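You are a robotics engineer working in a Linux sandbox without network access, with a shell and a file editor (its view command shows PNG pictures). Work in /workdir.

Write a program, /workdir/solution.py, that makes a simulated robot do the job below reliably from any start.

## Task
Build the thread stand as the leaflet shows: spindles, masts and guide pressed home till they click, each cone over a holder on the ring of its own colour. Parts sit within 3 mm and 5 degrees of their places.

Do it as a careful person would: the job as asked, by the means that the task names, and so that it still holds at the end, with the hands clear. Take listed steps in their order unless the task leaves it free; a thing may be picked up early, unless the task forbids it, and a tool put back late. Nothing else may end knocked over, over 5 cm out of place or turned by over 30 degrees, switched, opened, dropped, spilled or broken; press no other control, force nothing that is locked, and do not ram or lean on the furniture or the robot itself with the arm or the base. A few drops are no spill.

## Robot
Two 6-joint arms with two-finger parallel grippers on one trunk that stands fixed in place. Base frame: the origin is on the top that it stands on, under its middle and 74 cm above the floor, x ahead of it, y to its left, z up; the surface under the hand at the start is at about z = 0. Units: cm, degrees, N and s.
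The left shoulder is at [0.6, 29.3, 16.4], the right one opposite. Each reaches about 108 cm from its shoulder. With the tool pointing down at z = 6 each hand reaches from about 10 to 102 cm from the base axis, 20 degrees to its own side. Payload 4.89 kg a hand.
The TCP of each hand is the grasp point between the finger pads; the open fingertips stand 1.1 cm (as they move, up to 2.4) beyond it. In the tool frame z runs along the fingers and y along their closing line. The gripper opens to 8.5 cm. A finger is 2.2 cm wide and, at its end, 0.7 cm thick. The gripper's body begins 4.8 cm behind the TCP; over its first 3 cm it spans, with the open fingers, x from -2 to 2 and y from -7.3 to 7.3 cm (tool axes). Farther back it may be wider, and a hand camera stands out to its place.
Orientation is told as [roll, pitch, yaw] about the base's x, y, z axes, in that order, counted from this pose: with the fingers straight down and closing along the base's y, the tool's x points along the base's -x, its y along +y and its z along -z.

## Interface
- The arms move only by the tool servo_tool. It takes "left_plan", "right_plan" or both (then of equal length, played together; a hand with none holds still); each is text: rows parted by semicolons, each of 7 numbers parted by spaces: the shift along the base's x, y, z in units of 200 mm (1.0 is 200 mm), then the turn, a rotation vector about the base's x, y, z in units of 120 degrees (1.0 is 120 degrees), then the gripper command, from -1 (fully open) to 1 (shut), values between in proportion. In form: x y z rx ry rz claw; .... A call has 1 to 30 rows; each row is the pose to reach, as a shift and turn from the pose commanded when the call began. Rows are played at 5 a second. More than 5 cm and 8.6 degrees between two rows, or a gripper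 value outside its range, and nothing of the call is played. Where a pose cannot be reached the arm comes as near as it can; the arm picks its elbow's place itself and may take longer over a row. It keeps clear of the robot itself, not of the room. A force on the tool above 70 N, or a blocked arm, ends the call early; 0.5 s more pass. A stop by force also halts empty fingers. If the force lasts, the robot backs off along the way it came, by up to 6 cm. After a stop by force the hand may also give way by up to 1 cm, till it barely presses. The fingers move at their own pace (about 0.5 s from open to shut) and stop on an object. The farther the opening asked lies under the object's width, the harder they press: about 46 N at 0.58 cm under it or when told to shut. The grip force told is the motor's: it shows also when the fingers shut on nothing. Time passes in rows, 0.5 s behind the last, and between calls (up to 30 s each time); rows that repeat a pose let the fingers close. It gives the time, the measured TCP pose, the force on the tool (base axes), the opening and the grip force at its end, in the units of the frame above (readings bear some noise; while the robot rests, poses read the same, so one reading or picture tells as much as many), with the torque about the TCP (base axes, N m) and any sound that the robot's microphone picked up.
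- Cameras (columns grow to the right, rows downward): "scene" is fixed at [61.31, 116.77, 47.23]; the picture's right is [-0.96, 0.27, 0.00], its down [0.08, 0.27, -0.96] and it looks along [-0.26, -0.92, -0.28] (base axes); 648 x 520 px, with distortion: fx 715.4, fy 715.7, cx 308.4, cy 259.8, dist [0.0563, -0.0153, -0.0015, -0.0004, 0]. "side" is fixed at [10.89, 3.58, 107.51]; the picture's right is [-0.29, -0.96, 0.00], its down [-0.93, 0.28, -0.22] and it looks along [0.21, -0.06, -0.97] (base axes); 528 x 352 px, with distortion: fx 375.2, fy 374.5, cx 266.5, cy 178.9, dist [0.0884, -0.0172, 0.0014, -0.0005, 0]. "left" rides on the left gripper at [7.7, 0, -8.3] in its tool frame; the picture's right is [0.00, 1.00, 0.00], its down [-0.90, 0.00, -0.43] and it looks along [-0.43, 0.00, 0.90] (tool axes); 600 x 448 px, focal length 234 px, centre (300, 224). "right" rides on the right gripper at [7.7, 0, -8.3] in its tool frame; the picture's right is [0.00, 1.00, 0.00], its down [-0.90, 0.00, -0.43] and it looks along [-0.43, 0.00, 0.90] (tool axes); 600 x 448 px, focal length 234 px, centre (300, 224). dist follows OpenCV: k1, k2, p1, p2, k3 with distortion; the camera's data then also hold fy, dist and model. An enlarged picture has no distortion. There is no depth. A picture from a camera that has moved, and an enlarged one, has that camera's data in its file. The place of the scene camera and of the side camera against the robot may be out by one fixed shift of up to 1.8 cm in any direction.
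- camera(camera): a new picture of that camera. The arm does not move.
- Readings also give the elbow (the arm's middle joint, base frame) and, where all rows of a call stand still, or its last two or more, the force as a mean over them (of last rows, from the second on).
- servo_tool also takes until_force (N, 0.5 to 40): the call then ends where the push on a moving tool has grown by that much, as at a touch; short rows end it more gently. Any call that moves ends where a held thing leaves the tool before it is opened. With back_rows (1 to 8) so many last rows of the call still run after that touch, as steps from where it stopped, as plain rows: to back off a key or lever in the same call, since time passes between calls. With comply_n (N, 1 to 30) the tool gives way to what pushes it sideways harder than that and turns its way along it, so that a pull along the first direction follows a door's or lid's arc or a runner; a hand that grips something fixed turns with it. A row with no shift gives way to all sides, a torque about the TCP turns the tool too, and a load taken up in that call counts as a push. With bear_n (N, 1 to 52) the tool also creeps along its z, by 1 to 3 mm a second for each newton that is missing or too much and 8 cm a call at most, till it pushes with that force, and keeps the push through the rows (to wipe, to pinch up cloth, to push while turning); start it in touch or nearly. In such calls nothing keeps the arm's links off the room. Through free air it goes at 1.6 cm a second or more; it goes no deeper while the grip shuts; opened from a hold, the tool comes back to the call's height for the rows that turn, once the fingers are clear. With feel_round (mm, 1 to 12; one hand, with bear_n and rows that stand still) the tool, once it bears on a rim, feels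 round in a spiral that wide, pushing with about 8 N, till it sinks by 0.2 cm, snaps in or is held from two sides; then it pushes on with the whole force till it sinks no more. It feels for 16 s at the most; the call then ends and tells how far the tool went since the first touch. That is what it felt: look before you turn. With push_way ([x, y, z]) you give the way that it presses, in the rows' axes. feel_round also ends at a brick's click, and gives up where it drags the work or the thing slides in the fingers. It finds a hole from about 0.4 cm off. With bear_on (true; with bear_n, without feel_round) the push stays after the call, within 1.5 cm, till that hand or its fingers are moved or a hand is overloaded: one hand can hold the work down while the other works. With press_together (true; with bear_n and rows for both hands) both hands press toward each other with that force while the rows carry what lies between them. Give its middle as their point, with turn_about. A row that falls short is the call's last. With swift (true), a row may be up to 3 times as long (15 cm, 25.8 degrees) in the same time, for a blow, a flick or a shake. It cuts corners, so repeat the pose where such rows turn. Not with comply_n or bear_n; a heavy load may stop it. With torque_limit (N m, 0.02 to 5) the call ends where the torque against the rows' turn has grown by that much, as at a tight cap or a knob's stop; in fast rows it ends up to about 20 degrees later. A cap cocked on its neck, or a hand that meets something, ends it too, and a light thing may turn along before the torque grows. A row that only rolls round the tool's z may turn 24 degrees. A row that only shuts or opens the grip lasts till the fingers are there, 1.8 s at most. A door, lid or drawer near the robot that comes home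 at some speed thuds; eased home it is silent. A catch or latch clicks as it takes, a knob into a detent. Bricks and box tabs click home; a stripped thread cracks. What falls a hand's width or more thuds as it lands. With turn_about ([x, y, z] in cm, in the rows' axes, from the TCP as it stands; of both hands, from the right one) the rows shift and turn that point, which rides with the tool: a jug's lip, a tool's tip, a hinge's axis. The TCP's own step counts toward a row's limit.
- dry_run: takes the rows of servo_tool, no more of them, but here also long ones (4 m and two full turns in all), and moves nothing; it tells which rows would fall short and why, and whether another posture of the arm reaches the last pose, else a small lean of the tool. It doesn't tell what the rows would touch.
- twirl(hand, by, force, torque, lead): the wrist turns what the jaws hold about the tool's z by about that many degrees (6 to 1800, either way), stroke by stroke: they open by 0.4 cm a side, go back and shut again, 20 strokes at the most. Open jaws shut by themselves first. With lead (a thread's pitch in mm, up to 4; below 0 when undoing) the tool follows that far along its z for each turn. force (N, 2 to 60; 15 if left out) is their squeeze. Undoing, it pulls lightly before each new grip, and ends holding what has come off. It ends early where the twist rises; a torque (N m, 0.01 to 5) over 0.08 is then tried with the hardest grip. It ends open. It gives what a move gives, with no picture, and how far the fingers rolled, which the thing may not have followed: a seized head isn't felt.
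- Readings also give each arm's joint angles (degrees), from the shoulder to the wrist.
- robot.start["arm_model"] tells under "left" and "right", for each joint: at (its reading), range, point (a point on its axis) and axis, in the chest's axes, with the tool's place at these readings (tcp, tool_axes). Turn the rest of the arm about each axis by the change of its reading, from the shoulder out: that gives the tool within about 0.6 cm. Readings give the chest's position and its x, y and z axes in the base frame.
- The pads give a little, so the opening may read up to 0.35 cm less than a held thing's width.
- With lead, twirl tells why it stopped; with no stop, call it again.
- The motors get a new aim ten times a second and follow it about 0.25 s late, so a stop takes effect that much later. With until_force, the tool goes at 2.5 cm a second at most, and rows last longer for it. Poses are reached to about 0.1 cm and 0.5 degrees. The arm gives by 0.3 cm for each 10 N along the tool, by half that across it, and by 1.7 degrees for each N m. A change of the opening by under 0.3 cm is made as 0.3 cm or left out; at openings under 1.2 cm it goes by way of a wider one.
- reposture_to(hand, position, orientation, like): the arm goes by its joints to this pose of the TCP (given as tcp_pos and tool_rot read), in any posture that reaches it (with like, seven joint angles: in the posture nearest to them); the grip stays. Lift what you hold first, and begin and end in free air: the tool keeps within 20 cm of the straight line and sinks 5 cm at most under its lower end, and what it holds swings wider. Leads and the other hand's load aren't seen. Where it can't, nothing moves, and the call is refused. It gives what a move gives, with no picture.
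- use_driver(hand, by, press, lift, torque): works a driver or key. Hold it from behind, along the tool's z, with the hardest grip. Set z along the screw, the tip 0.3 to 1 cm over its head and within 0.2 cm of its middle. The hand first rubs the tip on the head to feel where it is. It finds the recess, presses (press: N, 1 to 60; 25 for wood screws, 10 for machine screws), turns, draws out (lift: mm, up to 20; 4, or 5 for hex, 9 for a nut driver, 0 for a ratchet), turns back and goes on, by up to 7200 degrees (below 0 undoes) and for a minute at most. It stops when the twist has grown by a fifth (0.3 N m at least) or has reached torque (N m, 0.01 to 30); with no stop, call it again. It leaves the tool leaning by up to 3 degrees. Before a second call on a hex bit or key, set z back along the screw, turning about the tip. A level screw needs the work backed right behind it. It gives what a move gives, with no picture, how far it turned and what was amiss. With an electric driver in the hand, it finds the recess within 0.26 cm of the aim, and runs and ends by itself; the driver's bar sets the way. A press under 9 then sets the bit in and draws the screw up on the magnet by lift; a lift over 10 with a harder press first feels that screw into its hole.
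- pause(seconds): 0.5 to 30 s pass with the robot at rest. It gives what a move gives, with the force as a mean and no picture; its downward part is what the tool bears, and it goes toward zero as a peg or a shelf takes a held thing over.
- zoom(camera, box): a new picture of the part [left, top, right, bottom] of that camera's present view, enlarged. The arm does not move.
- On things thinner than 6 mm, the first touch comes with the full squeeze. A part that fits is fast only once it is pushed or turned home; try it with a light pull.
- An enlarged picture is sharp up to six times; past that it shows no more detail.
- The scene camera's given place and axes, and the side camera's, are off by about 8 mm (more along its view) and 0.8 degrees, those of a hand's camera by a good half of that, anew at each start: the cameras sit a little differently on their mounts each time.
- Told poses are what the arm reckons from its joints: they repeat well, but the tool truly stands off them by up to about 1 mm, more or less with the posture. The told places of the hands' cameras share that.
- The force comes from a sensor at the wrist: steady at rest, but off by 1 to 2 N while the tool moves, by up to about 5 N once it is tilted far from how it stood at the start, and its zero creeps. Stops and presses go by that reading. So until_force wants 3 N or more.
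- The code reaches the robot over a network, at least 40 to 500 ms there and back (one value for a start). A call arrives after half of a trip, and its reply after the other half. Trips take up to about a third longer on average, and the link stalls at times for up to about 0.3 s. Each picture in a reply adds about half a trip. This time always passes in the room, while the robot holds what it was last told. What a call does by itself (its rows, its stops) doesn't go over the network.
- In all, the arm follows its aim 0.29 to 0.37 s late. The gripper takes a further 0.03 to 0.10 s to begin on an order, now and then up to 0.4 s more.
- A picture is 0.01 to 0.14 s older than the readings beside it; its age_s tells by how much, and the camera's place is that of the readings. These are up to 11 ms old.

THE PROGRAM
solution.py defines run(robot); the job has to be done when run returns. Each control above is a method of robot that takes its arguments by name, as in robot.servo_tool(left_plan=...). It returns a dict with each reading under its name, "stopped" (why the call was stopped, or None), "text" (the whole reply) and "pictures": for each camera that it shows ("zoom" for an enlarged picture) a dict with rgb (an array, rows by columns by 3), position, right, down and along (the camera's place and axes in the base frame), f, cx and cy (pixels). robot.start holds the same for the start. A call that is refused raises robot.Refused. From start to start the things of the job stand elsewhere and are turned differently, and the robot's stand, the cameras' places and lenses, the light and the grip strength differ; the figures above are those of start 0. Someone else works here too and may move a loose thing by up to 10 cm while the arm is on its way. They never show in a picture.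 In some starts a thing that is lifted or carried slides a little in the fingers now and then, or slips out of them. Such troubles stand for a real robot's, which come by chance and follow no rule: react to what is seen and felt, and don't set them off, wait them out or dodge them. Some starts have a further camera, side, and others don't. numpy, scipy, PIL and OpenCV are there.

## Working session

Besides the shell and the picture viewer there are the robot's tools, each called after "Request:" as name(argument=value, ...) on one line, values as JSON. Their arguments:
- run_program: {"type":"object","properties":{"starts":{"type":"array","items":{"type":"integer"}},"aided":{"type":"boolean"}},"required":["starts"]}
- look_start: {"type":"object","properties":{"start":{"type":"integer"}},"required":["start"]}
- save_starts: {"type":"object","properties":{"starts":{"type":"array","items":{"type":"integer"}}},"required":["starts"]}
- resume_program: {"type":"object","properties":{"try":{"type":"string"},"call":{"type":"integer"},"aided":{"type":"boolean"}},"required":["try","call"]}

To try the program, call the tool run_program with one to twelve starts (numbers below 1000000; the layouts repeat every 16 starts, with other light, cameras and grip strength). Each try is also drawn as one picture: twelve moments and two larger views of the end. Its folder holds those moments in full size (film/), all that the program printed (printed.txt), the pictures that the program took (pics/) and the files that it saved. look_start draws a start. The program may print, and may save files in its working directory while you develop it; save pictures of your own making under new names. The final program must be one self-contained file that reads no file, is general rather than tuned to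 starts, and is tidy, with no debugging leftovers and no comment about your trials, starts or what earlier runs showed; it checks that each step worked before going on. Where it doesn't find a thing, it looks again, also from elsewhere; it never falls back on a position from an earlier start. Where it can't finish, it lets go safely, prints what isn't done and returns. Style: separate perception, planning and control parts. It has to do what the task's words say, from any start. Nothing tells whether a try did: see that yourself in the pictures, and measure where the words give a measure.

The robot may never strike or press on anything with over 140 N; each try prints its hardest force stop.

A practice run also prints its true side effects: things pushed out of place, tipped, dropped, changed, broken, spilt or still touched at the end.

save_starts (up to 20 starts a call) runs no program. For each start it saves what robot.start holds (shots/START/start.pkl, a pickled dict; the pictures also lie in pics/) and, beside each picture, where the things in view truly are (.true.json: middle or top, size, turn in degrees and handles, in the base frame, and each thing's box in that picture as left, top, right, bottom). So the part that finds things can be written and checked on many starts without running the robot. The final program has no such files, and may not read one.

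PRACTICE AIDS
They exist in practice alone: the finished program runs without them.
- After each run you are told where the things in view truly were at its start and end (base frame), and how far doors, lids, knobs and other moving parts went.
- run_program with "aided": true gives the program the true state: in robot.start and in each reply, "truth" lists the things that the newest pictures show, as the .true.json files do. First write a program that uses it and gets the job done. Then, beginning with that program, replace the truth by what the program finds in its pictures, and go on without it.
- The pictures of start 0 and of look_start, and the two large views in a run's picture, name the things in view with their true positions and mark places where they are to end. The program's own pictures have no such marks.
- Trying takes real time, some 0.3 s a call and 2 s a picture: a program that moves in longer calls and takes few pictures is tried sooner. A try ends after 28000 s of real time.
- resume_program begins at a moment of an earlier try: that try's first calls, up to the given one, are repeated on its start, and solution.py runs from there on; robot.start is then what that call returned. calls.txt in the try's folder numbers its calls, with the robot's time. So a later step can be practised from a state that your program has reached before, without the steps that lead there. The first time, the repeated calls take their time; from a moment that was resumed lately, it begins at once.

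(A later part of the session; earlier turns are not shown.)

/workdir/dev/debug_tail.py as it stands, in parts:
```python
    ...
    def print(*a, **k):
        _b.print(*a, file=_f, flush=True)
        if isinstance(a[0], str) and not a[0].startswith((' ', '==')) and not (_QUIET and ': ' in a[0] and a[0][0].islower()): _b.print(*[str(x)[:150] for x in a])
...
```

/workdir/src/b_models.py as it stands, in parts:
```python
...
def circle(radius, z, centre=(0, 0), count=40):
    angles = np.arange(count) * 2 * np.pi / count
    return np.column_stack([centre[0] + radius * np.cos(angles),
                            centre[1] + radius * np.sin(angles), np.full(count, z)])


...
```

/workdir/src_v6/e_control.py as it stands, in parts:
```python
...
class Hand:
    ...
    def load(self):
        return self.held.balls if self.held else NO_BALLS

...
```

Request:
run_program(starts=[100,101,102,103,104,105,106,107,108,109])

```text
start 100: the program ran to its end; ended at 613 s after 440 calls; force stops 0; side effects: none; picture: runs/018_start100/film.png
truly, at the start (base frame, cm): thread stand base middle [40.6, -1.3, 1.8], turned 5.0 degrees; cone holder middle [7.9, -27.1, 1.8], turned 124.0 degrees; thread cone middle [43.7, 15.0, 5.9], turned 62.0 degrees; cone holder middle [29.6, -32.7, 2.6], turned -164.0 degrees; thread cone middle [39.0, 34.7, 5.9], turned -35.0 degrees; cone holder middle [17.6, -31.3, 1.8], turned -111.0 degrees; thread cone middle [47.7, 40.3, 5.9], turned -101.0 degrees; cone holder middle [20.4, -12.8, 2.2], turned -162.0 degrees; thread cone middle [44.6, 25.9, 5.9], turned -89.0 degrees; spindle middle [34.5, -19.6, 4.9], turned 90.0 degrees; spindle middle [34.5, -26.2, 4.9], turned 90.0 degrees; spindle middle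 [34.5, -32.8, 4.9], turned 90.0 degrees; spindle middle [34.5, -39.4, 4.9], turned 90.0 degrees; thick mast middle [44.0, -24.0, 7.0], turned -90.0 degrees; thin mast middle [44.0, -35.0, 6.7], turned -90.0 degrees; thread guide middle [11.7, 26.0, 1.6], turned -62.0 degrees
truly, at the end (base frame, cm): thread stand base middle [40.6, -1.3, 1.8], turned 5.0 degrees; cone holder middle [45.8, -5.6, 4.4], turned 51.0 degrees; thread cone middle [36.2, -6.5, 6.5], turned 94.0 degrees; cone holder middle [45.0, 3.9, 4.4], turned -140.0 degrees; thread cone middle [45.7, -5.7, 6.5], turned -61.0 degrees; thread cone middle [44.9, 3.9, 6.5], turned -96.0 degrees; cone holder middle [35.3, 3.0, 4.4], turned 112.0 degrees; thread cone middle [35.3, 3.1, 6.5], turned -102.0 degrees; spindle middle [44.9, 3.9, 5.5], turned 77.0 degrees; spindle middle [35.4, 3.1, 5.5], turned 93.0 degrees; spindle middle [36.2, -6.5, 5.5], turned 98.0 degrees; spindle middle [45.7, -5.7, 5.5], turned 118.0 degrees; thick mast middle [40.6, -1.3, 7.6], turned -85.0 degrees; thin mast middle [40.6, -1.3, 17.3], turned -85.0 degrees; thread guide middle [40.6, -1.3, 23.4], turned -175.0 degrees; parts board middle [34.8, 29.1, 0.4], turned -93.0 degrees
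The thread stand is built.

start 101: the program ran to its end; ended at 729 s after 499 calls; force stops 0; side effects: none; picture: runs/018_start101/film.png
truly, at the start (base frame, cm): thread stand base middle [33.0, 0.8, 1.8], turned -84.0 degrees; cone holder middle [22.4, -12.6, 1.8], turned 165.0 degrees; thread cone middle [47.5, 16.5, 5.9], turned 1.0 degrees; cone holder middle [17.8, -25.4, 1.8], turned -1.0 degrees; thread cone middle [40.7, 33.8, 5.9], turned -59.0 degrees; cone holder middle [23.8, -29.9, 2.6], turned -112.0 degrees; thread cone middle [43.6, 44.6, 5.6], turned -18.0 degrees; cone holder middle [23.0, -40.4, 2.6], turned -152.0 degrees; thread cone middle [46.1, 24.8, 5.9], turned 72.0 degrees; spindle middle [34.5, -19.6, 4.9], turned 90.0 degrees; spindle middle [34.5, -26.2, 4.9], turned 90.0 degrees; spindle middle [34.5, -32.8, 4.9], turned 90.0 degrees; spindle middle [34.5, -39.4, 4.9], turned 90.0 degrees; thick mast middle [44.0, -24.0, 7.0], turned -90.0 degrees; thin mast middle [44.0, -35.0, 6.7], turned -90.0 degrees; thread guide middle [23.9, 35.1, 2.4], turned -122.0 degrees
truly, at the end (base frame, cm): thread stand base middle [33.0, 0.8, 1.8], turned -84.0 degrees; cone holder middle [37.2, 6.1, 4.4], turned 126.0 degrees; thread cone middle [27.6, 5.0, 6.5], turned 2.0 degrees; cone holder middle [28.6, -4.4, 4.4], turned -55.0 degrees; thread cone middle [28.6, -4.5, 6.5], turned -37.0 degrees; cone holder middle [27.7, 5.1, 4.4], turned -133.0 degrees; thread cone middle [38.2, -3.5, 6.5], turned -124.0 degrees; cone holder middle [38.3, -3.5, 4.4], turned 6.0 degrees; thread cone middle [37.2, 6.2, 6.5], turned 108.0 degrees; spindle middle [37.2, 6.1, 5.5], turned 83.0 degrees; spindle middle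 [27.7, 5.1, 5.5], turned 97.0 degrees; spindle middle [28.7, -4.5, 5.5], turned 97.0 degrees; spindle middle [38.2, -3.5, 5.5], turned 101.0 degrees; thick mast middle [33.0, 0.8, 7.6], turned -84.0 degrees; thin mast middle [33.0, 0.8, 17.3], turned -83.0 degrees; thread guide middle [33.0, 0.8, 23.4], turned -84.0 degrees
cone on the green ring: it is no longer where it was seen
cone on the yellow ring: it has slipped from the fingers
cone on the yellow ring: it has slipped from the fingers
The thread stand is built.

start 102: the program ran to its end; ended at 674 s after 448 calls; force stops 0; side effects: none; picture: runs/018_start102/film.png
truly, at the start (base frame, cm): thread stand base middle [36.8, -0.1, 1.8], turned 36.0 degrees; cone holder middle [22.1, -18.4, 2.6], turned -143.0 degrees; thread cone middle [36.0, 18.5, 5.9], turned 90.0 degrees; cone holder middle [26.8, -29.2, 2.6], turned -125.0 degrees; thread cone middle [41.6, 44.7, 5.7], turned 28.0 degrees; cone holder middle [17.5, -31.7, 2.2], turned -124.0 degrees; thread cone middle [53.2, 35.4, 5.7], turned 53.0 degrees; cone holder middle [20.4, -39.9, 2.6], turned -70.0 degrees; thread cone middle [48.3, 25.1, 5.9], turned 6.0 degrees; spindle middle [34.1, -22.6, 4.9], turned 85.0 degrees; spindle middle [33.5, -29.2, 4.9], turned 85.0 degrees; spindle middle [33.0, -35.7, 4.9], turned 85.0 degrees; spindle middle [32.4, -42.3, 4.9], turned 85.0 degrees; thick mast middle [43.2, -27.8, 7.0], turned -95.0 degrees; thin mast middle [42.2, -38.7, 6.7], turned -95.0 degrees; thread guide middle [19.7, 28.3, 2.2], turned -112.0 degrees
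truly, at the end (base frame, cm): thread stand base middle [36.7, -0.1, 1.8], turned 36.0 degrees; cone holder middle [37.9, 6.6, 4.4], turned -168.0 degrees; thread cone middle [35.7, -6.7, 6.5], turned 155.0 degrees; cone holder middle [30.1, 1.0, 4.4], turned -120.0 degrees; thread cone middle [43.5, -1.2, 6.5], turned -82.0 degrees; cone holder middle [43.5, -1.1, 4.4], turned -165.0 degrees; thread cone middle [37.9, 6.6, 6.5], turned 103.0 degrees; cone holder middle [35.6, -6.8, 4.4], turned 71.0 degrees; thread cone middle [30.1, 1.0, 6.5], turned 10.0 degrees; spindle middle [37.8, 6.6, 5.5], turned 77.0 degrees; spindle middle [30.0, 1.0, 5.5], turned 90.0 degrees; spindle middle [35.7, -6.8, 5.5], turned 95.0 degrees; spindle middle [43.5, -1.2, 5.5], turned 110.0 degrees; thick mast middle [36.7, -0.1, 7.6], turned -54.0 degrees; thin mast middle [36.7, -0.1, 17.3], turned -55.0 degrees; thread guide middle [36.7, -0.1, 23.4], turned -54.0 degrees
The thread stand is built.

start 103: the program ran to its end; ended at 731 s after 478 calls; force stops 0; side effects: none; picture: runs/018_start103/film.png
truly, at the start (base frame, cm): thread stand base middle [25.4, 1.1, 1.8], turned 87.0 degrees; cone holder middle [3.6, -18.6, 1.8], turned -42.0 degrees; thread cone middle [31.5, 19.1, 5.9], turned -92.0 degrees; cone holder middle [25.4, -21.7, 2.6], turned 102.0 degrees; thread cone middle [32.1, 47.6, 5.9], turned -45.0 degrees; cone holder middle [21.4, -31.9, 2.6], turned -76.0 degrees; thread cone middle [42.3, 37.9, 5.9], turned 169.0 degrees; cone holder middle [0.1, -28.0, 1.8], turned -167.0 degrees; thread cone middle [39.5, 28.8, 5.9], turned 90.0 degrees; spindle middle [29.5, -14.6, 4.9], turned 90.0 degrees; spindle middle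 [29.5, -21.2, 4.9], turned 90.0 degrees; spindle middle [29.5, -27.8, 4.9], turned 90.0 degrees; spindle middle [29.5, -34.4, 4.9], turned 90.0 degrees; thick mast middle [39.0, -19.0, 7.0], turned -90.0 degrees; thin mast middle [39.0, -30.0, 6.7], turned -90.0 degrees; thread guide middle [18.6, 30.6, 2.4], turned -80.0 degrees
truly, at the end (base frame, cm): thread stand base middle [25.4, 1.1, 1.8], turned 87.0 degrees; cone holder middle [20.4, -3.6, 4.4], turned -126.0 degrees; thread cone middle [30.0, -4.0, 6.5], turned -94.0 degrees; cone holder middle [30.4, 5.7, 4.4], turned 88.0 degrees; thread cone middle [30.4, 5.6, 6.5], turned -76.0 degrees; cone holder middle [20.8, 6.1, 4.4], turned -136.0 degrees; thread cone middle [20.8, 6.1, 6.5], turned 137.0 degrees; thread cone middle [20.4, -3.5, 6.5], turned 106.0 degrees; spindle middle [30.4, 5.6, 5.5], turned 57.0 degrees; spindle middle [20.8, 6.1, 5.5], turned 72.0 degrees; spindle middle [20.4, -3.5, 5.5], turned 88.0 degrees; spindle middle [30.0, -3.9, 5.5], turned 107.0 degrees; thick mast middle [25.4, 1.1, 7.6], turned -93.0 degrees; thin mast middle [25.4, 1.1, 17.3], turned -92.0 degrees; thread guide middle [25.4, 1.1, 23.4], turned -2.0 degrees; parts board middle [31.0, 33.5, 0.4], turned -90.0 degrees
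The thread stand is built.

start 104: the program ran to its end; ended at 702 s after 454 calls; force stops 0; side effects: none; picture: runs/018_start104/film.png
truly, at the start (base frame, cm): thread stand base middle [30.4, -0.6, 1.8], turned -82.0 degrees; cone holder middle [18.5, -41.9, 2.2], turned 41.0 degrees; thread cone middle [46.6, 4.0, 5.1], turned -64.0 degrees; cone holder middle [24.1, -27.7, 2.6], turned -10.0 degrees; thread cone middle [33.4, 17.8, 5.9], turned 81.0 degrees; cone holder middle [17.5, -27.4, 1.8], turned -129.0 degrees; thread cone middle [47.2, 40.0, 5.9], turned -8.0 degrees; cone holder middle [28.3, -37.9, 2.6], turned 110.0 degrees; thread cone middle [38.6, 27.6, 5.9], turned -35.0 degrees; spindle middle [34.5, -19.6, 4.9], turned 90.0 degrees; spindle middle [34.5, -26.2, 4.9], turned 90.0 degrees; spindle middle [34.5, -32.8, 4.9], turned 90.0 degrees; spindle middle [34.5, -39.4, 4.9], turned 90.0 degrees; thick mast middle [44.0, -24.0, 7.0], turned -90.0 degrees; thin mast middle [44.0, -35.0, 6.7], turned -90.0 degrees; thread guide middle [21.9, 33.0, 2.4], turned 35.0 degrees
truly, at the end (base frame, cm): thread stand base middle [30.4, -0.6, 1.8], turned -82.0 degrees; thread cone middle [24.9, 3.4, 6.5], turned -42.0 degrees; thread cone middle [26.3, -6.1, 6.5], turned 119.0 degrees; cone holder middle [26.4, -6.0, 4.4], turned 152.0 degrees; thread cone middle [35.9, -4.7, 6.5], turned -36.0 degrees; cone holder middle [24.9, 3.4, 4.4], turned 135.0 degrees; thread cone middle [34.4, 4.8, 6.5], turned -4.0 degrees; spindle middle [34.4, 4.8, 5.5], turned 81.0 degrees; spindle middle [25.0, 3.5, 5.5], turned 105.0 degrees; spindle middle [26.3, -6.0, 5.5], turned 102.0 degrees; spindle middle [35.8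, -4.7, 5.5], turned 115.0 degrees; thick mast middle [30.4, -0.6, 7.6], turned -82.0 degrees; thin mast middle [30.4, -0.6, 17.3], turned -82.0 degrees; thread guide middle [30.4, -0.6, 23.4], turned 98.0 degrees; parts board middle [34.5, 30.7, 0.4], turned -85.0 degrees; parts board middle [36.0, -29.5, 1.2], turned -90.0 degrees
cone on the green ring: it is no longer where it was seen
The thread stand is built.

start 105: the program ran to its end; ended at 1083 s after 768 calls; force stops 0; side effects: none; picture: runs/018_start105/film.png
truly, at the start (base frame, cm): thread stand base middle [25.8, -1.0, 1.8], turned -172.0 degrees; cone holder middle [20.5, -16.5, 2.6], turned 148.0 degrees; thread cone middle [41.7, 17.8, 5.9], turned 49.0 degrees; cone holder middle [28.5, -30.8, 2.6], turned -132.0 degrees; thread cone middle [45.5, 43.8, 5.9], turned -151.0 degrees; cone holder middle [16.8, -32.3, 1.8], turned 111.0 degrees; thread cone middle [35.0, 43.0, 5.9], turned 75.0 degrees; cone holder middle [28.0, -37.5, 2.6], turned 48.0 degrees; thread cone middle [34.1, 28.6, 5.9], turned 8.0 degrees; spindle middle [34.5, -19.6, 4.9], turned 90.0 degrees; spindle middle [34.5, -26.2, 4.9], turned 90.0 degrees; spindle middle [34.5, -32.8, 4.9], turned 90.0 degrees; spindle middle [34.5, -39.4, 4.9], turned 90.0 degrees; thick mast middle [44.0, -24.0, 7.0], turned -90.0 degrees; thin mast middle [44.0, -35.0, 6.7], turned -90.0 degrees; thread guide middle [19.6, 33.7, 2.4], turned 58.0 degrees
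truly, at the end (base frame, cm): thread stand base middle [25.8, -1.0, 1.8], turned -172.0 degrees; cone holder middle [29.9, 4.5, 4.4], turned 114.0 degrees; thread cone middle [29.8, 4.5, 6.5], turned 89.0 degrees; cone holder middle [20.3, 3.1, 4.4], turned -96.0 degrees; thread cone middle [20.4, 3.1, 6.5], turned 169.0 degrees; cone holder middle [31.2, -5.0, 4.4], turned 56.0 degrees; thread cone middle [21.7, -6.4, 6.5], turned 69.0 degrees; cone holder middle [21.8, -6.4, 4.4], turned 60.0 degrees; thread cone middle [31.2, -5.1, 6.5], turned -1.0 degrees; spindle middle [29.9, 4.5, 5.5], turned 69.0 degrees; spindle middle [31.3, -5.0, 5.5], turned -160.0 degrees; spindle middle [20.4, 3.1, 5.5], turned 101.0 degrees; spindle middle [21.8, -6.4, 5.5], turned 105.0 degrees; thick mast middle [25.8, -1.0, 7.6], turned -83.0 degrees; thin mast middle [25.8, -1.0, 17.3], turned -82.0 degrees; thread guide middle [25.8, -1.0, 23.4], turned -82.0 degrees
spindle on the yellow ring: it is no longer where it was seen
spindle on the green ring: a spindle had to be set aside
cone holder on the green ring: it is no longer where it was seen
The thread stand is built.

start 106: the program ran to its end; ended at 611 s after 440 calls; force stops 0; side effects: none; picture: runs/018_start106/film.png
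truly, at the start (base frame, cm): thread stand base middle [27.1, 0.5, 1.8], turned -1.0 degrees; cone holder middle [29.2, -15.2, 2.6], turned -57.0 degrees; thread cone middle [36.0, 18.5, 5.9], turned 90.0 degrees; cone holder middle [17.4, -30.9, 1.8], turned -107.0 degrees; thread cone middle [32.5, 33.3, 5.9], turned 44.0 degrees; cone holder middle [24.6, -27.4, 2.6], turned -109.0 degrees; thread cone middle [41.5, 35.1, 5.9], turned 90.0 degrees; cone holder middle [30.5, -40.3, 2.6], turned 99.0 degrees; thread cone middle [44.5, 23.8, 5.9], turned 90.0 degrees; spindle middle [34.5, -19.6, 4.9], turned 90.0 degrees; spindle middle [34.5, -26.2, 4.9], turned 90.0 degrees; spindle middle [34.5, -32.8, 4.9], turned 90.0 degrees; spindle middle [34.5, -39.4, 4.9], turned 90.0 degrees; thick mast middle [44.0, -24.0, 7.0], turned -90.0 degrees; thin mast middle [44.0, -35.0, 6.7], turned -90.0 degrees; thread guide middle [19.4, 25.6, 2.2], turned -5.0 degrees
truly, at the end (base frame, cm): thread stand base middle [27.1, 0.5, 1.8], turned -1.0 degrees; cone holder middle [32.0, 5.2, 4.4], turned -87.0 degrees; thread cone middle [22.2, -4.2, 6.5], turned 116.0 degrees; cone holder middle [31.8, -4.4, 4.4], turned 175.0 degrees; thread cone middle [31.7, -4.4, 6.5], turned 7.0 degrees; cone holder middle [22.2, -4.2, 4.4], turned -124.0 degrees; thread cone middle [32.0, 5.2, 6.5], turned 88.0 degrees; cone holder middle [22.4, 5.4, 4.4], turned 110.0 degrees; thread cone middle [22.4, 5.4, 6.5], turned 79.0 degrees; spindle middle [32.0, 5.2, 5.5], turned 73.0 degrees; spindle middle [22.4, 5.4, 5.5], turned 108.0 degrees; spindle middle [22.2, -4.2, 5.5], turned 107.0 degrees; spindle middle [31.8, -4.4, 5.5], turned 110.0 degrees; thick mast middle [27.1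, 0.5, 7.6], turned -91.0 degrees; thin mast middle [27.1, 0.5, 17.3], turned -90.0 degrees; thread guide middle [27.1, 0.5, 23.4], turned -1.0 degrees
The thread stand is built.

start 107: the program ran to its end; ended at 657 s after 462 calls; force stops 0; side effects: none; picture: runs/018_start107/film.png
truly, at the start (base frame, cm): thread stand base middle [27.2, -10.7, 1.8], turned 38.0 degrees; cone holder middle [22.0, -30.0, 2.6], turned 104.0 degrees; thread cone middle [47.7, 0.4, 5.4], turned 76.0 degrees; cone holder middle [17.7, -36.0, 1.8], turned -151.0 degrees; thread cone middle [35.7, 17.3, 5.9], turned 92.0 degrees; cone holder middle [29.8, -39.1, 2.6], turned -25.0 degrees; thread cone middle [45.3, 14.2, 5.9], turned 32.0 degrees; cone holder middle [28.8, -49.3, 2.6], turned -46.0 degrees; thread cone middle [37.1, 35.4, 5.6], turned 102.0 degrees; spindle middle [34.5, -29.6, 4.9], turned 90.0 degrees; spindle middle [34.5, -36.2, 4.9], turned 90.0 degrees; spindle middle [34.5, -42.8, 4.9], turned 90.0 degrees; spindle middle [34.5, -49.4, 4.9], turned 90.0 degrees; thick mast middle [44.0, -34.0, 7.0], turned -90.0 degrees; thin mast middle [44.0, -45.0, 6.7], turned -90.0 degrees; thread guide middle [17.4, 21.8, 1.6], turned -135.0 degrees
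truly, at the end (base frame, cm): thread stand base middle [27.2, -10.7, 1.8], turned 38.0 degrees; cone holder middle [26.4, -17.4, 4.4], turned 55.0 degrees; thread cone middle [26.3, -17.5, 6.5], turned 30.0 degrees; cone holder middle [34.0, -11.5, 4.4], turned 55.0 degrees; thread cone middle [33.9, -11.5, 6.5], turned 106.0 degrees; cone holder middle [28.0, -3.9, 4.4], turned -22.0 degrees; thread cone middle [28.0, -3.9, 6.5], turned 102.0 degrees; cone holder middle [20.5, -9.9, 4.4], turned 25.0 degrees; thread cone middle [20.4, -10.0, 6.5], turned 17.0 degrees; spindle middle [27.9, -4.0, 5.5], turned 85.0 degrees; spindle middle [20.4, -9.9, 5.5], turned 103.0 degrees; spindle middle [33.9, -11.5, 5.5], turned 120.0 degrees; spindle middle [26.4, -17.5, 5.5], turned 128.0 degrees; thick mast middle [27.2, -10.7, 7.6], turned -52.0 degrees; thin mast middle [27.2, -10.7, 17.3], turned -51.0 degrees; thread guide middle [27.2, -10.7, 23.4], turned -52.0 degrees
The thread stand is built.

start 108: the program ran to its end; ended at 675 s after 475 calls; force stops 0; side effects: none; picture: runs/018_start108/film.png
truly, at the start (base frame, cm): thread stand base middle [38.9, 1.8, 1.8], turned 1.0 degrees; cone holder middle [30.0, -14.7, 2.2], turned 162.0 degrees; thread cone middle [42.4, 17.5, 5.9], turned 121.0 degrees; cone holder middle [28.4, -27.5, 2.6], turned -142.0 degrees; thread cone middle [32.5, 36.1, 5.9], turned 175.0 degrees; cone holder middle [26.0, -34.5, 2.6], turned -136.0 degrees; thread cone middle [47.8, 28.3, 5.9], turned -156.0 degrees; cone holder middle [23.7, -17.2, 2.6], turned -174.0 degrees; thread cone middle [52.8, 37.2, 5.6], turned 95.0 degrees; spindle middle [33.7, -21.0, 4.9], turned 90.0 degrees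; spindle middle [33.7, -27.6, 4.9], turned 90.0 degrees; spindle middle [33.6, -34.2, 4.9], turned 90.0 degrees; spindle middle [33.6, -40.8, 4.9], turned 90.0 degrees; thick mast middle [43.2, -25.5, 7.0], turned -90.0 degrees; thin mast middle [43.1, -36.5, 6.7], turned -90.0 degrees; thread guide middle [20.1, 31.5, 2.4], turned -135.0 degrees
truly, at the end (base frame, cm): thread stand base middle [38.8, 1.8, 1.8], turned 1.0 degrees; cone holder middle [43.5, 6.7, 4.4], turned 74.0 degrees; thread cone middle [34.2, -3.1, 6.5], turned 136.0 degrees; cone holder middle [34.1, -3.0, 4.4], turned -141.0 degrees; thread cone middle [43.7, -3.0, 6.5], turned 148.0 degrees; cone holder middle [43.7, -2.9, 4.4], turned -134.0 degrees; thread cone middle [43.6, 6.7, 6.5], turned -137.0 degrees; cone holder middle [34.0, 6.5, 4.4], turned 159.0 degrees; thread cone middle [33.9, 6.5, 6.5], turned 78.0 degrees; spindle middle [33.9, 6.5, 5.5], turned 76.0 degrees; spindle middle [34.1, -3.1, 5.5], turned 91.0 degrees; spindle middle [43.7, -2.9, 5.5], turned 110.0 degrees; spindle middle [43.5, 6.7, 5.5], turned 125.0 degrees; thick mast middle [38.8, 1.8, 7.6], turned -88.0 degrees; thin mast middle [38.8, 1.8, 17.3], turned -89.0 degrees; thread guide middle [38.8, 1.8, 23.4], turned 91.0 degrees
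cone on the red ring: it has slipped from the fingers
The thread stand is built.

start 109: the program ran to its end; ended at 662 s after 506 calls; force stops 0; side effects: none; picture: runs/018_start109/film.png
truly, at the start (base frame, cm): thread stand base middle [29.2, 0.1, 1.8], turned 28.0 degrees; cone holder middle [18.8, -18.2, 2.2], turned -88.0 degrees; thread cone middle [46.8, 7.8, 5.1], turned -55.0 degrees; cone holder middle [18.8, -32.1, 2.2], turned 64.0 degrees; thread cone middle [43.0, 35.4, 5.9], turned -152.0 degrees; cone holder middle [28.2, -33.4, 2.6], turned 117.0 degrees; thread cone middle [39.8, 24.5, 5.9], turned 118.0 degrees; cone holder middle [30.7, -27.5, 2.6], turned 3.0 degrees; thread cone middle [53.8, 37.6, 5.6], turned -60.0 degrees; spindle middle [34.5, -19.6, 4.9], turned 90.0 degrees; spindle middle [34.5, -26.2, 4.9], turned 90.0 degrees; spindle middle [34.5, -32.8, 4.9], turned 90.0 degrees; spindle middle [34.5, -39.4, 4.9], turned 90.0 degrees; thick mast middle [44.0, -24.0, 7.0], turned -90.0 degrees; thin mast middle [44.0, -35.0, 6.7], turned -90.0 degrees; thread guide middle [14.2, 23.8, 1.6], turned 114.0 degrees
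truly, at the end (base frame, cm): thread stand base middle [29.2, 0.1, 1.8], turned 28.0 degrees; cone holder middle [27.2, -6.4, 4.4], turned -91.0 degrees; thread cone middle [27.1, -6.4, 6.5], turned 12.0 degrees; cone holder middle [35.6, -1.9, 4.4], turned 31.0 degrees; thread cone middle [35.7, -1.9, 6.5], turned -175.0 degrees; cone holder middle [22.7, 2.1, 4.4], turned 106.0 degrees; thread cone middle [31.2, 6.6, 6.5], turned 158.0 degrees; cone holder middle [31.2, 6.5, 4.4], turned -25.0 degrees; thread cone middle [22.7, 2.1, 6.5], turned -66.0 degrees; spindle middle [22.7, 2.1, 5.5], turned 85.0 degrees; spindle middle [31.2, 6.6, 5.5], turned 68.0 degrees; spindle middle [27.2, -6.4, 5.5], turned 102.0 degrees; spindle middle [35.7, -2.0, 5.5], turned 106.0 degrees; thick mast middle [29.2, 0.1, 7.6], turned -62.0 degrees; thin mast middle [29.2, 0.1, 17.3], turned -63.0 degrees; thread guide middle [29.2, 0.1, 23.4], turned -152.0 degrees
spindle on the blue ring: it has slipped from the fingers
The thread stand is built.
```

```bash
cd /workdir && cp solution.py solution_v7.py && cp -r src src_v7 && ls runs/018_start104/film; ls runs/018_start104/pics | wc -l; ls runs/018_start104/pics | tail -5; cat runs/018_start104/pics/000_scene.json; echo; cat $(ls runs/018_start104/pics/*.json | tail -1); echo; sed -n '100,112p' runs/018_start104/calls.txt | cut -c1-200; python3 -c "
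import cv2;print(cv2.imread('runs/018_start104/film/00_0s.png').shape)"
```

```text
00_0s.png
01_26s.png
02_63s.png
03_90s.png
04_118s.png
05_171s.png
06_214s.png
07_298s.png
08_371s.png
09_460s.png
10_633s.png
11_702s.png
296
490_zoom.png
491_zoom.json
491_zoom.png
492_zoom.json
492_zoom.png
{"position": [59.59, 81.96, 37.82], "right": [-0.911, 0.4124, 0.0], "down": [0.1286, 0.2842, -0.9501], "along": [-0.3918, -0.8655, -0.3119], "f": 706.1, "cx": 308.4, "cy": 259.8, "fy": 706.4, "dist": [0.0563, -0.0153, -0.0015, -0.0004, 0], "model": "radial", "age_s": 0.132}
{"position": [25.3, -1.46, 40.12], "right": [-0.1445, 0.9895, -0.0015], "down": [0.9735, 0.1424, 0.1793], "along": [0.1775, 0.0244, -0.9839], "f": 453.8, "cx": 287.4, "cy": 131.9, "age_s": 0.134}
100 130.6 s servo_tool
101 132.4 s servo_tool
102 135.2 s servo_tool
103 136.7 s servo_tool
104 136.9 s zoom
105 137.2 s zoom
106 137.7 s zoom
107 139.4 s servo_tool
108 140.4 s servo_tool
109 142.9 s servo_tool
110 144.8 s servo_tool
111 146.5 s servo_tool
112 148.1 s servo_tool
(400, 640, 3)
```

View /workdir/runs/018_start104/film.png

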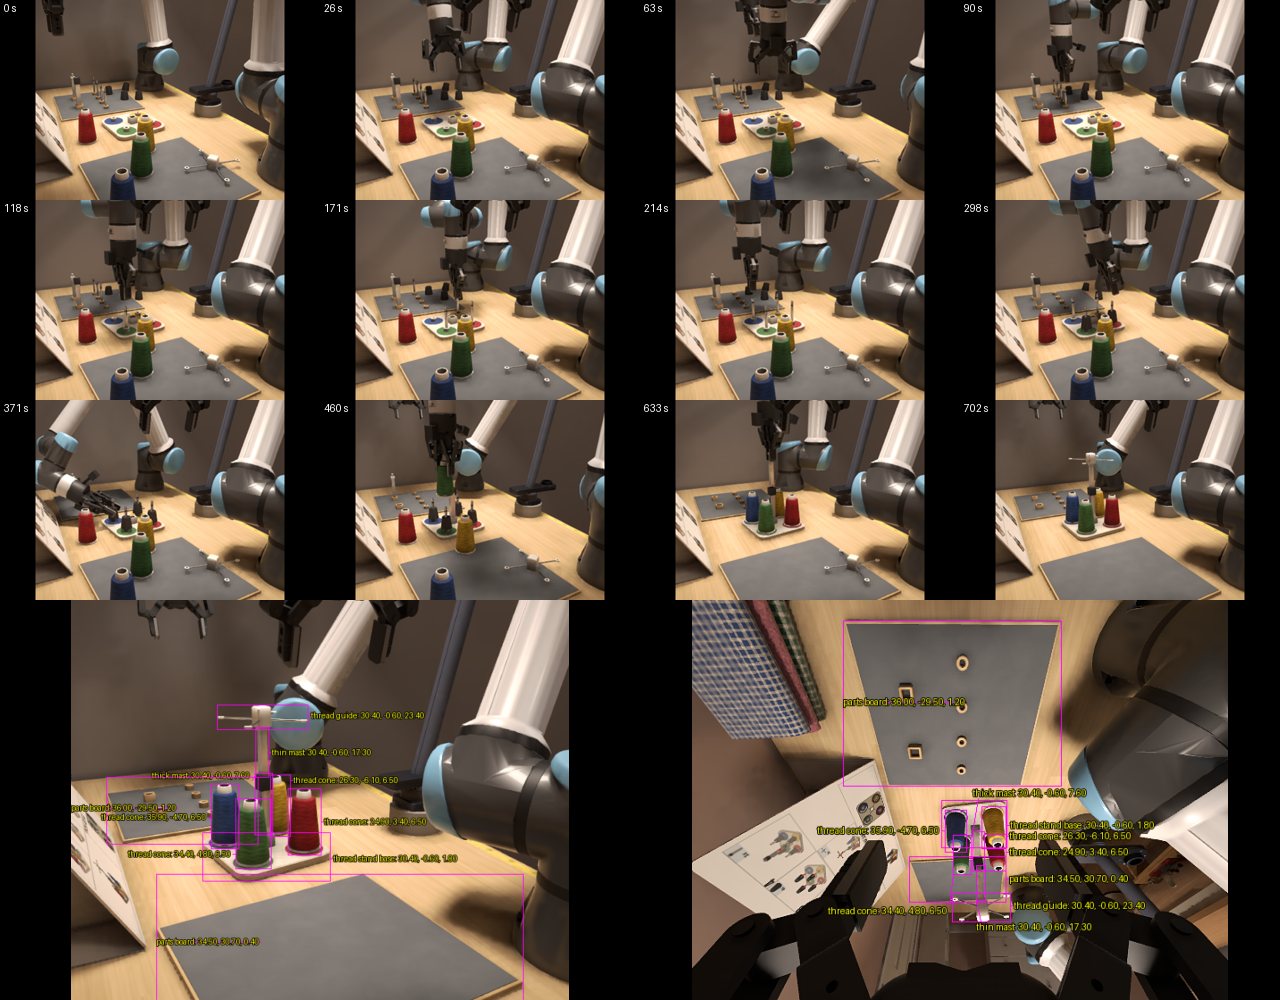

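```bash
cd /workdir/dev && cat > check.py <<'E'
import sys,glob,json,cv2,numpy as np
def base_of(s):
    for f in glob.glob(f'../shots/{s%16}/pics/*.true.json'):
        d=json.load(open(f))
        for t in (d['things'] if isinstance(d,dict) else d):
            if 'base' in t['name']: return np.array(t['centre'])
def top(f,b,z,n=128):
    c=json.load(open(f)); g=np.linspace(12,-12,n); P=np.stack(np.broadcast_arrays(b[0]+g[:,None],b[1]+g[None],z),-1)-c['position']
    d=P@c['along']; u=c['cx']+c['f']*(P@c['right'])/d; v=c['cy']+c['f']*(P@c['down'])/d
    return cv2.remap(cv2.GaussianBlur(cv2.imread(f[:-4]+'png'),(0,0),1),u.astype('f'),v.astype('f'),1)
tiles=[]
for d in sorted(glob.glob('../runs/%s_start*'%sys.argv[1])):
    s=int(d.split('start')[1]); b=base_of(s); fs=sorted(glob.glob(d+'/pics/*zoom.json'),key=lambda f:int(f.split('/')[-1].split('_')[0]))
    def ok(f,lo,hi):
        c=json.load(open(f)); p=b-c['position']; dd=p@c['along']; u=c['cx']+c['f']*(p@c['right'])/dd; v=c['cy']+c['f']*(p@c['down'])/dd
        return abs(u-300)<110 and abs(v-224)<110 and c['f']/dd<27 and np.hypot(*p[:2])<24 and lo<c['position'][2]<hi
    g=[f for f in fs if ok(f,0,60)]
    # the first view from over the middle seat with a tall part: the thick mast
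    def centred(f):
        c=json.load(open(f)); z=-.43*np.array(c['down'])+.9*np.array(c['along']); x=-.9*np.array(c['down'])-.43*np.array(c['along'])
        t=c['position']-7.7*x+8.3*z; return np.hypot(*(t-b)[:2])<2 and 14<t[2]<19
    m=[f for f in g[6:] if centred(f)] or g[-7:]
    t=np.hstack([top(g[2],b,1.4),top(m[0],b,4),top(g[-1],b,7),np.full((128,8,3),255,np.uint8)]); cv2.putText(t,str(s),(2,14),0,.5,(0,0,0),2); tiles.append(t)
while len(tiles)%3: tiles.append(tiles[0]*0)
cv2.imwrite('/tmp/check.png',np.vstack([np.hstack(tiles[i:i+3]) for i in range(0,len(tiles),3)]))
E
python3 check.py 018
```

```text
(no output)
```

View /tmp/check.png

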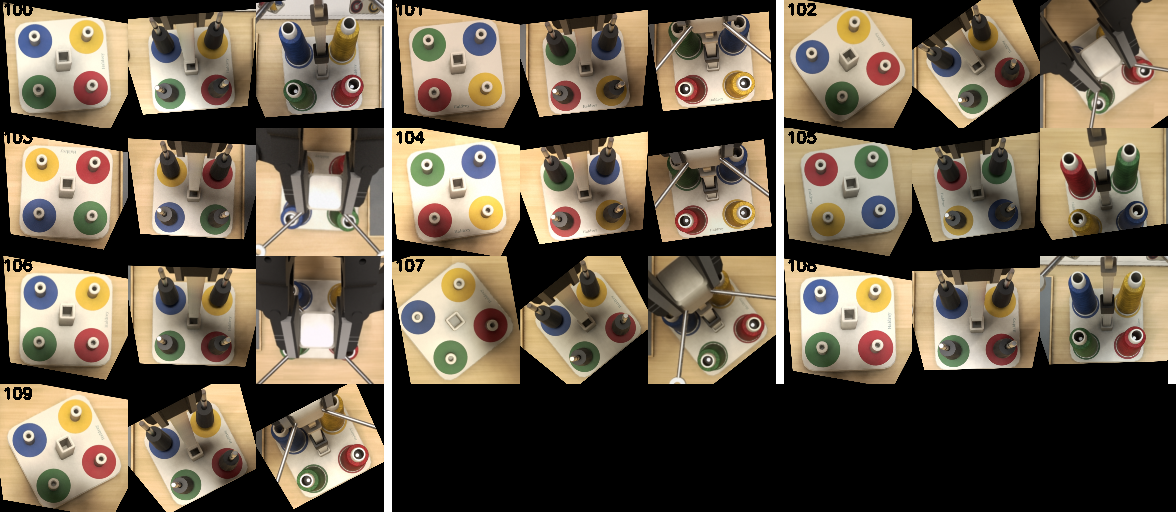

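```bash
cd /workdir/dev && sed -i 's/def centred(f):/def centred(f,lo=14,hi=19):/; s/and 14<t\[2\]<19/and lo<t[2]<hi/; s/top(g\[-1\],b,7)/top(([f for f in g[g.index(m[0]):] if centred(f,24,29)] or g[-1:])[0],b,7)/' check.py && python3 check.py 018; cd ..; python3 - <<'E'
import cv2,glob,json,numpy as np
fs=sorted(glob.glob('runs/018_start105/pics/*.json'),key=lambda f:int(f.split('/')[-1].split('_')[0]))
for i,f in enumerate(fs[:330]):
    if 'zoom' not in f: print(i,f.split('/')[-1],json.load(open(f))['position'],end='; ')
E
```

```text
0 000_left.json [45.16, 18.6, 35.46]; 1 000_scene.json [11.39, 118.7, 64.47]; 2 000_side.json [4.25, -5.91, 105.07]; 3 000_right.json [40.86, -28.12, 39.89]; 4 005_right.json [35.07, -43.66, 41.17]; 15 045_right.json [20.14, -29.03, 38.14]; 31 066_left.json [20.13, 28.83, 37.83]; 36 074_right.json [22.69, -19.56, 39.25]; 37 078_left.json [22.32, 19.42, 38.98]; 85 199_right.json [35.04, -44.62, 41.24]; 112 244_left.json [34.87, 42.61, 40.89]; 151 287_left.json [19.49, 3.32, 29.98]; 195 337_left.json [22.92, 18.85, 25.96]; 239 450_left.json [45.1, 30.15, 29.88]; 
```

View /tmp/check.png

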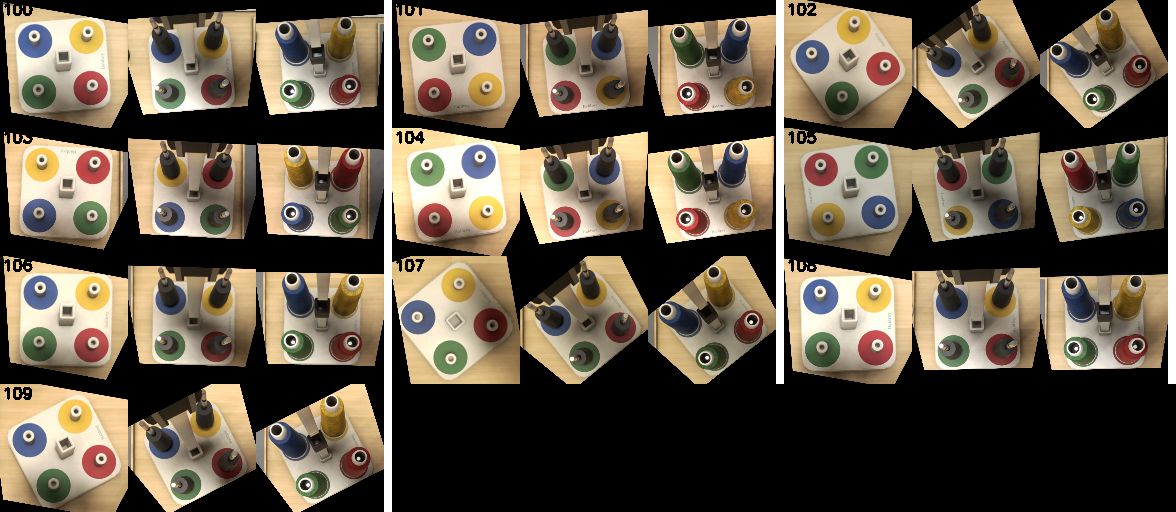

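```bash
cd /workdir; cat > dev/pics.py <<'E'
import cv2,glob,sys,numpy as np
d=sys.argv[1]; ns=[]
for a in sys.argv[2:]:
    lo,_,hi=a.partition('-'); ns+=range(int(lo),int(hi or lo)+1)
ims=[]
for n in ns:
    for f in glob.glob('/workdir/runs/%s/pics/%03d_*.png'%(d,n)):
        im=cv2.resize(cv2.imread(f),(300,224),interpolation=cv2.INTER_AREA); cv2.putText(im,str(n),(3,16),0,.55,(0,255,255),2); ims.append(im)
while len(ims)%4: ims.append(ims[0]*0)
cv2.imwrite('/tmp/a.png',np.vstack([np.hstack(ims[i:i+4]) for i in range(0,len(ims),4)]))
E
python3 dev/pics.py 018_start105 138-175 199; sed -n '122,158p' runs/018_start105/calls.txt | tr '\n' ';'
```

```text
122 156.2 s zoom;123 157.9 s servo_tool;124 159.0 s servo_tool;125 161.5 s servo_tool;126 164.0 s servo_tool;127 165.7 s servo_tool;128 167.3 s servo_tool;129 168.5 s servo_tool;130 170.1 s servo_tool;131 171.6 s servo_tool;132 172.7 s servo_tool;133 174.8 s servo_tool;134 176.3 s servo_tool;135 177.5 s servo_tool;136 179.6 s servo_tool;137 183.5 s servo_tool;138 184.6 s servo_tool;139 185.7 s servo_tool;140 187.6 s servo_tool;141 190.8 s servo_tool;142 191.9 s servo_tool;143 192.1 s zoom;144 193.5 s servo_tool;145 194.5 s servo_tool;146 194.8 s zoom;147 195.4 s zoom;148 197.8 s zoom;149 198.6 s zoom;150 199.4 s zoom;151 200.3 s zoom;152 201.1 s zoom;153 202.0 s zoom;154 202.9 s zoom;155 203.5 s zoom;156 204.1 s zoom;157 204.7 s zoom;158 205.2 s zoom;
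```

View /tmp/a.png

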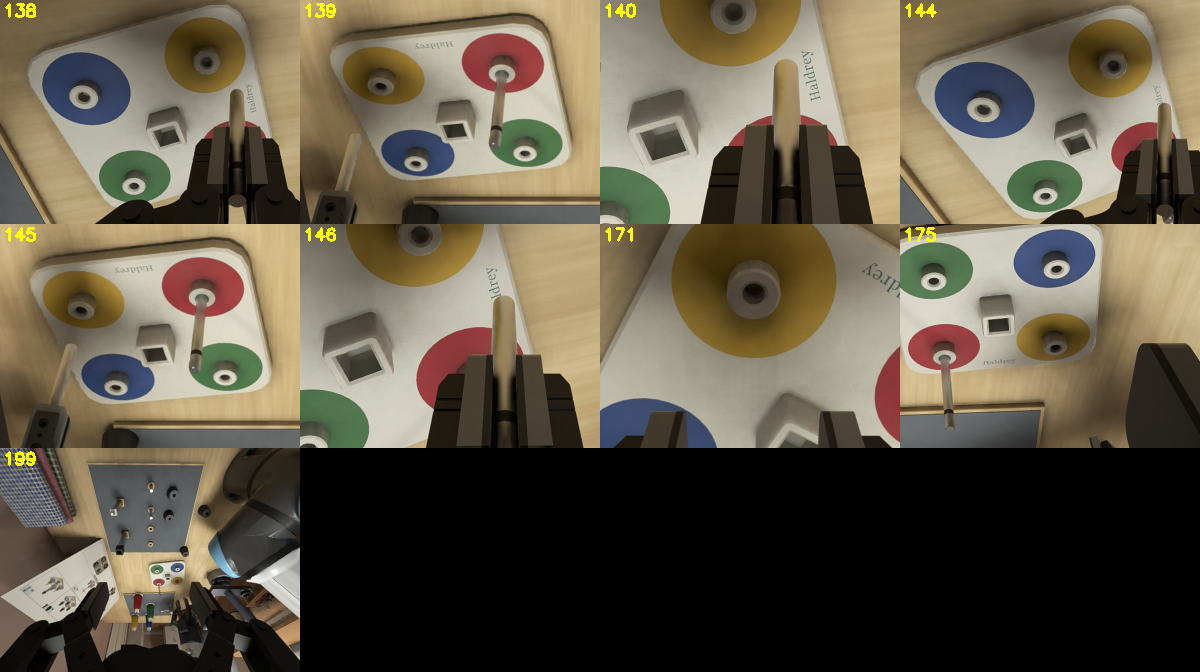

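```bash
cd /workdir; python3 - <<'E'
import cv2,glob,json,numpy as np
np.set_printoptions(precision=2,suppress=True)
ims=[]
for f in sorted(glob.glob('runs/018_start105/pics/1[0-7]*.json')):
    c=json.load(open(f)); z=-.43*np.array(c['down'])+.9*np.array(c['along']); x=-.9*np.array(c['down'])-.43*np.array(c['along'])
    print(f[-13:],c['position'],c['position']-7.7*x+8.3*z,z,x,c['f'])
for n in (138,139,144,145):
    f='runs/018_start105/pics/%d_zoom'%n; c=json.load(open(f+'.json')); im=cv2.imread(f+'.png')
    for z in np.arange(2.6,14,1):
        p=np.array([20.4,3.1,z])-c['position']; d=p@c['along']; cv2.circle(im,(int(c['cx']+c['f']*(p@c['right'])/d),int(c['cy']+c['f']*(p@c['down'])/d)),2,(0,255,0),-1)
    ims.append(im)
cv2.imwrite('/tmp/a.png',np.vstack([np.hstack(ims[:2]),np.hstack(ims[2:])]))
E
```

```text
100_zoom.json [22.16, 5.33, 21.36] [29.83  4.46 13.12] [ 0. -0. -1.] [-0.99  0.11 -0.  ] 825.5
114_zoom.json [26.89, -26.13, 22.32] [ 34.51 -26.22  13.98] [-0.01 -0.01 -1.  ] [-1.    0.    0.01] 1205.0
117_zoom.json [26.83, -26.24, 16.48] [ 34.51 -26.24   8.2 ] [-0.  0. -1.] [-1.  0.  0.] 720.0
125_zoom.json [12.77, 3.82, 21.35] [20.42  3.05 13.07] [ 0.  0. -1.] [-0.99  0.1  -0.  ] 518.1
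126_zoom.json [34.79, 42.59, 40.93] [34.79 33.03 34.92] [-0.   -0.26 -0.96] [-0.    0.96 -0.26] 1397.8
127_zoom.json [12.77, 3.82, 21.37] [20.42  3.05 13.09] [ 0.  0. -1.] [-0.99  0.1  -0.  ] 821.1
128_zoom.json [12.77, 3.82, 21.37] [20.41  3.05 13.09] [ 0.  0. -1.] [-0.99  0.1  -0.  ] 519.0
129_zoom.json [34.79, 42.59, 40.93] [34.79 33.03 34.92] [-0.   -0.26 -0.96] [-0.    0.96 -0.26] 1397.8
130_zoom.json [12.77, 3.82, 21.37] [20.42  3.05 13.09] [ 0.  0. -1.] [-0.99  0.1  -0.  ] 981.9
131_zoom.json [12.77, 3.82, 21.37] [20.42  3.05 13.09] [ 0.  0. -1.] [-0.99  0.1  -0.  ] 519.0
132_zoom.json [34.79, 42.59, 40.93] [34.79 33.03 34.92] [-0.   -0.26 -0.96] [-0.    0.96 -0.26] 1397.8
133_zoom.json [12.77, 3.82, 21.37] [20.42  3.05 13.09] [ 0.  0. -1.] [-0.99  0.1  -0.  ] 1139.5
138_zoom.json [11.91, 2.77, 23.85] [19.89  3.28 15.87] [ 0.04  0.15 -0.99] [-0.99  0.1  -0.03] 602.5
139_zoom.json [34.79, 42.59, 40.93] [34.79 33.03 34.92] [-0.   -0.26 -0.96] [-0.    0.96 -0.26] 1404.0
140_zoom.json [11.91, 2.77, 23.86] [19.89  3.28 15.88] [ 0.04  0.15 -0.99] [-0.99  0.1  -0.03] 1055.7
144_zoom.json [12.06, 2.27, 22.57] [20.54  3.45 15.2 ] [ 0.11  0.25 -0.96] [-0.99  0.12 -0.08] 579.2
145_zoom.json [34.79, 42.59, 40.93] [34.79 33.03 34.92] [-0.   -0.26 -0.96] [-0.    0.96 -0.26] 1404.0
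146_zoom.json [12.06, 2.27, 22.58] [20.54  3.45 15.21] [ 0.11  0.25 -0.96] [-0.99  0.12 -0.08] 953.1
171_zoom.json [15.49, 9.18, 22.62] [20.22  3.08 14.38] [-0.   -0.01 -1.  ] [-0.62  0.79 -0.  ] 1139.5
175_zoom.json [35.03, -44.62, 41.24] [ 35.04 -35.07  35.22] [ 0.    0.26 -0.96] [ 0.   -0.96 -0.26] 1404.0
176_zoom.json [35.04, -44.62, 41.24] [ 35.05 -35.07  35.22] [ 0.    0.26 -0.96] [ 0.   -0.96 -0.26] 468.0
177_zoom.json [35.04, -44.62, 41.24] [ 35.05 -35.07  35.22] [ 0.    0.26 -0.96] [ 0.   -0.96 -0.26] 1397.8
178_zoom.json [35.04, -44.62, 41.24] [ 35.05 -35.07  35.22] [ 0.    0.26 -0.96] [ 0.   -0.96 -0.26] 1397.8
179_zoom.json [35.04, -44.62, 41.24] [ 35.05 -35.07  35.22] [ 0.    0.26 -0.96] [ 0.   -0.96 -0.26] 1404.0
```

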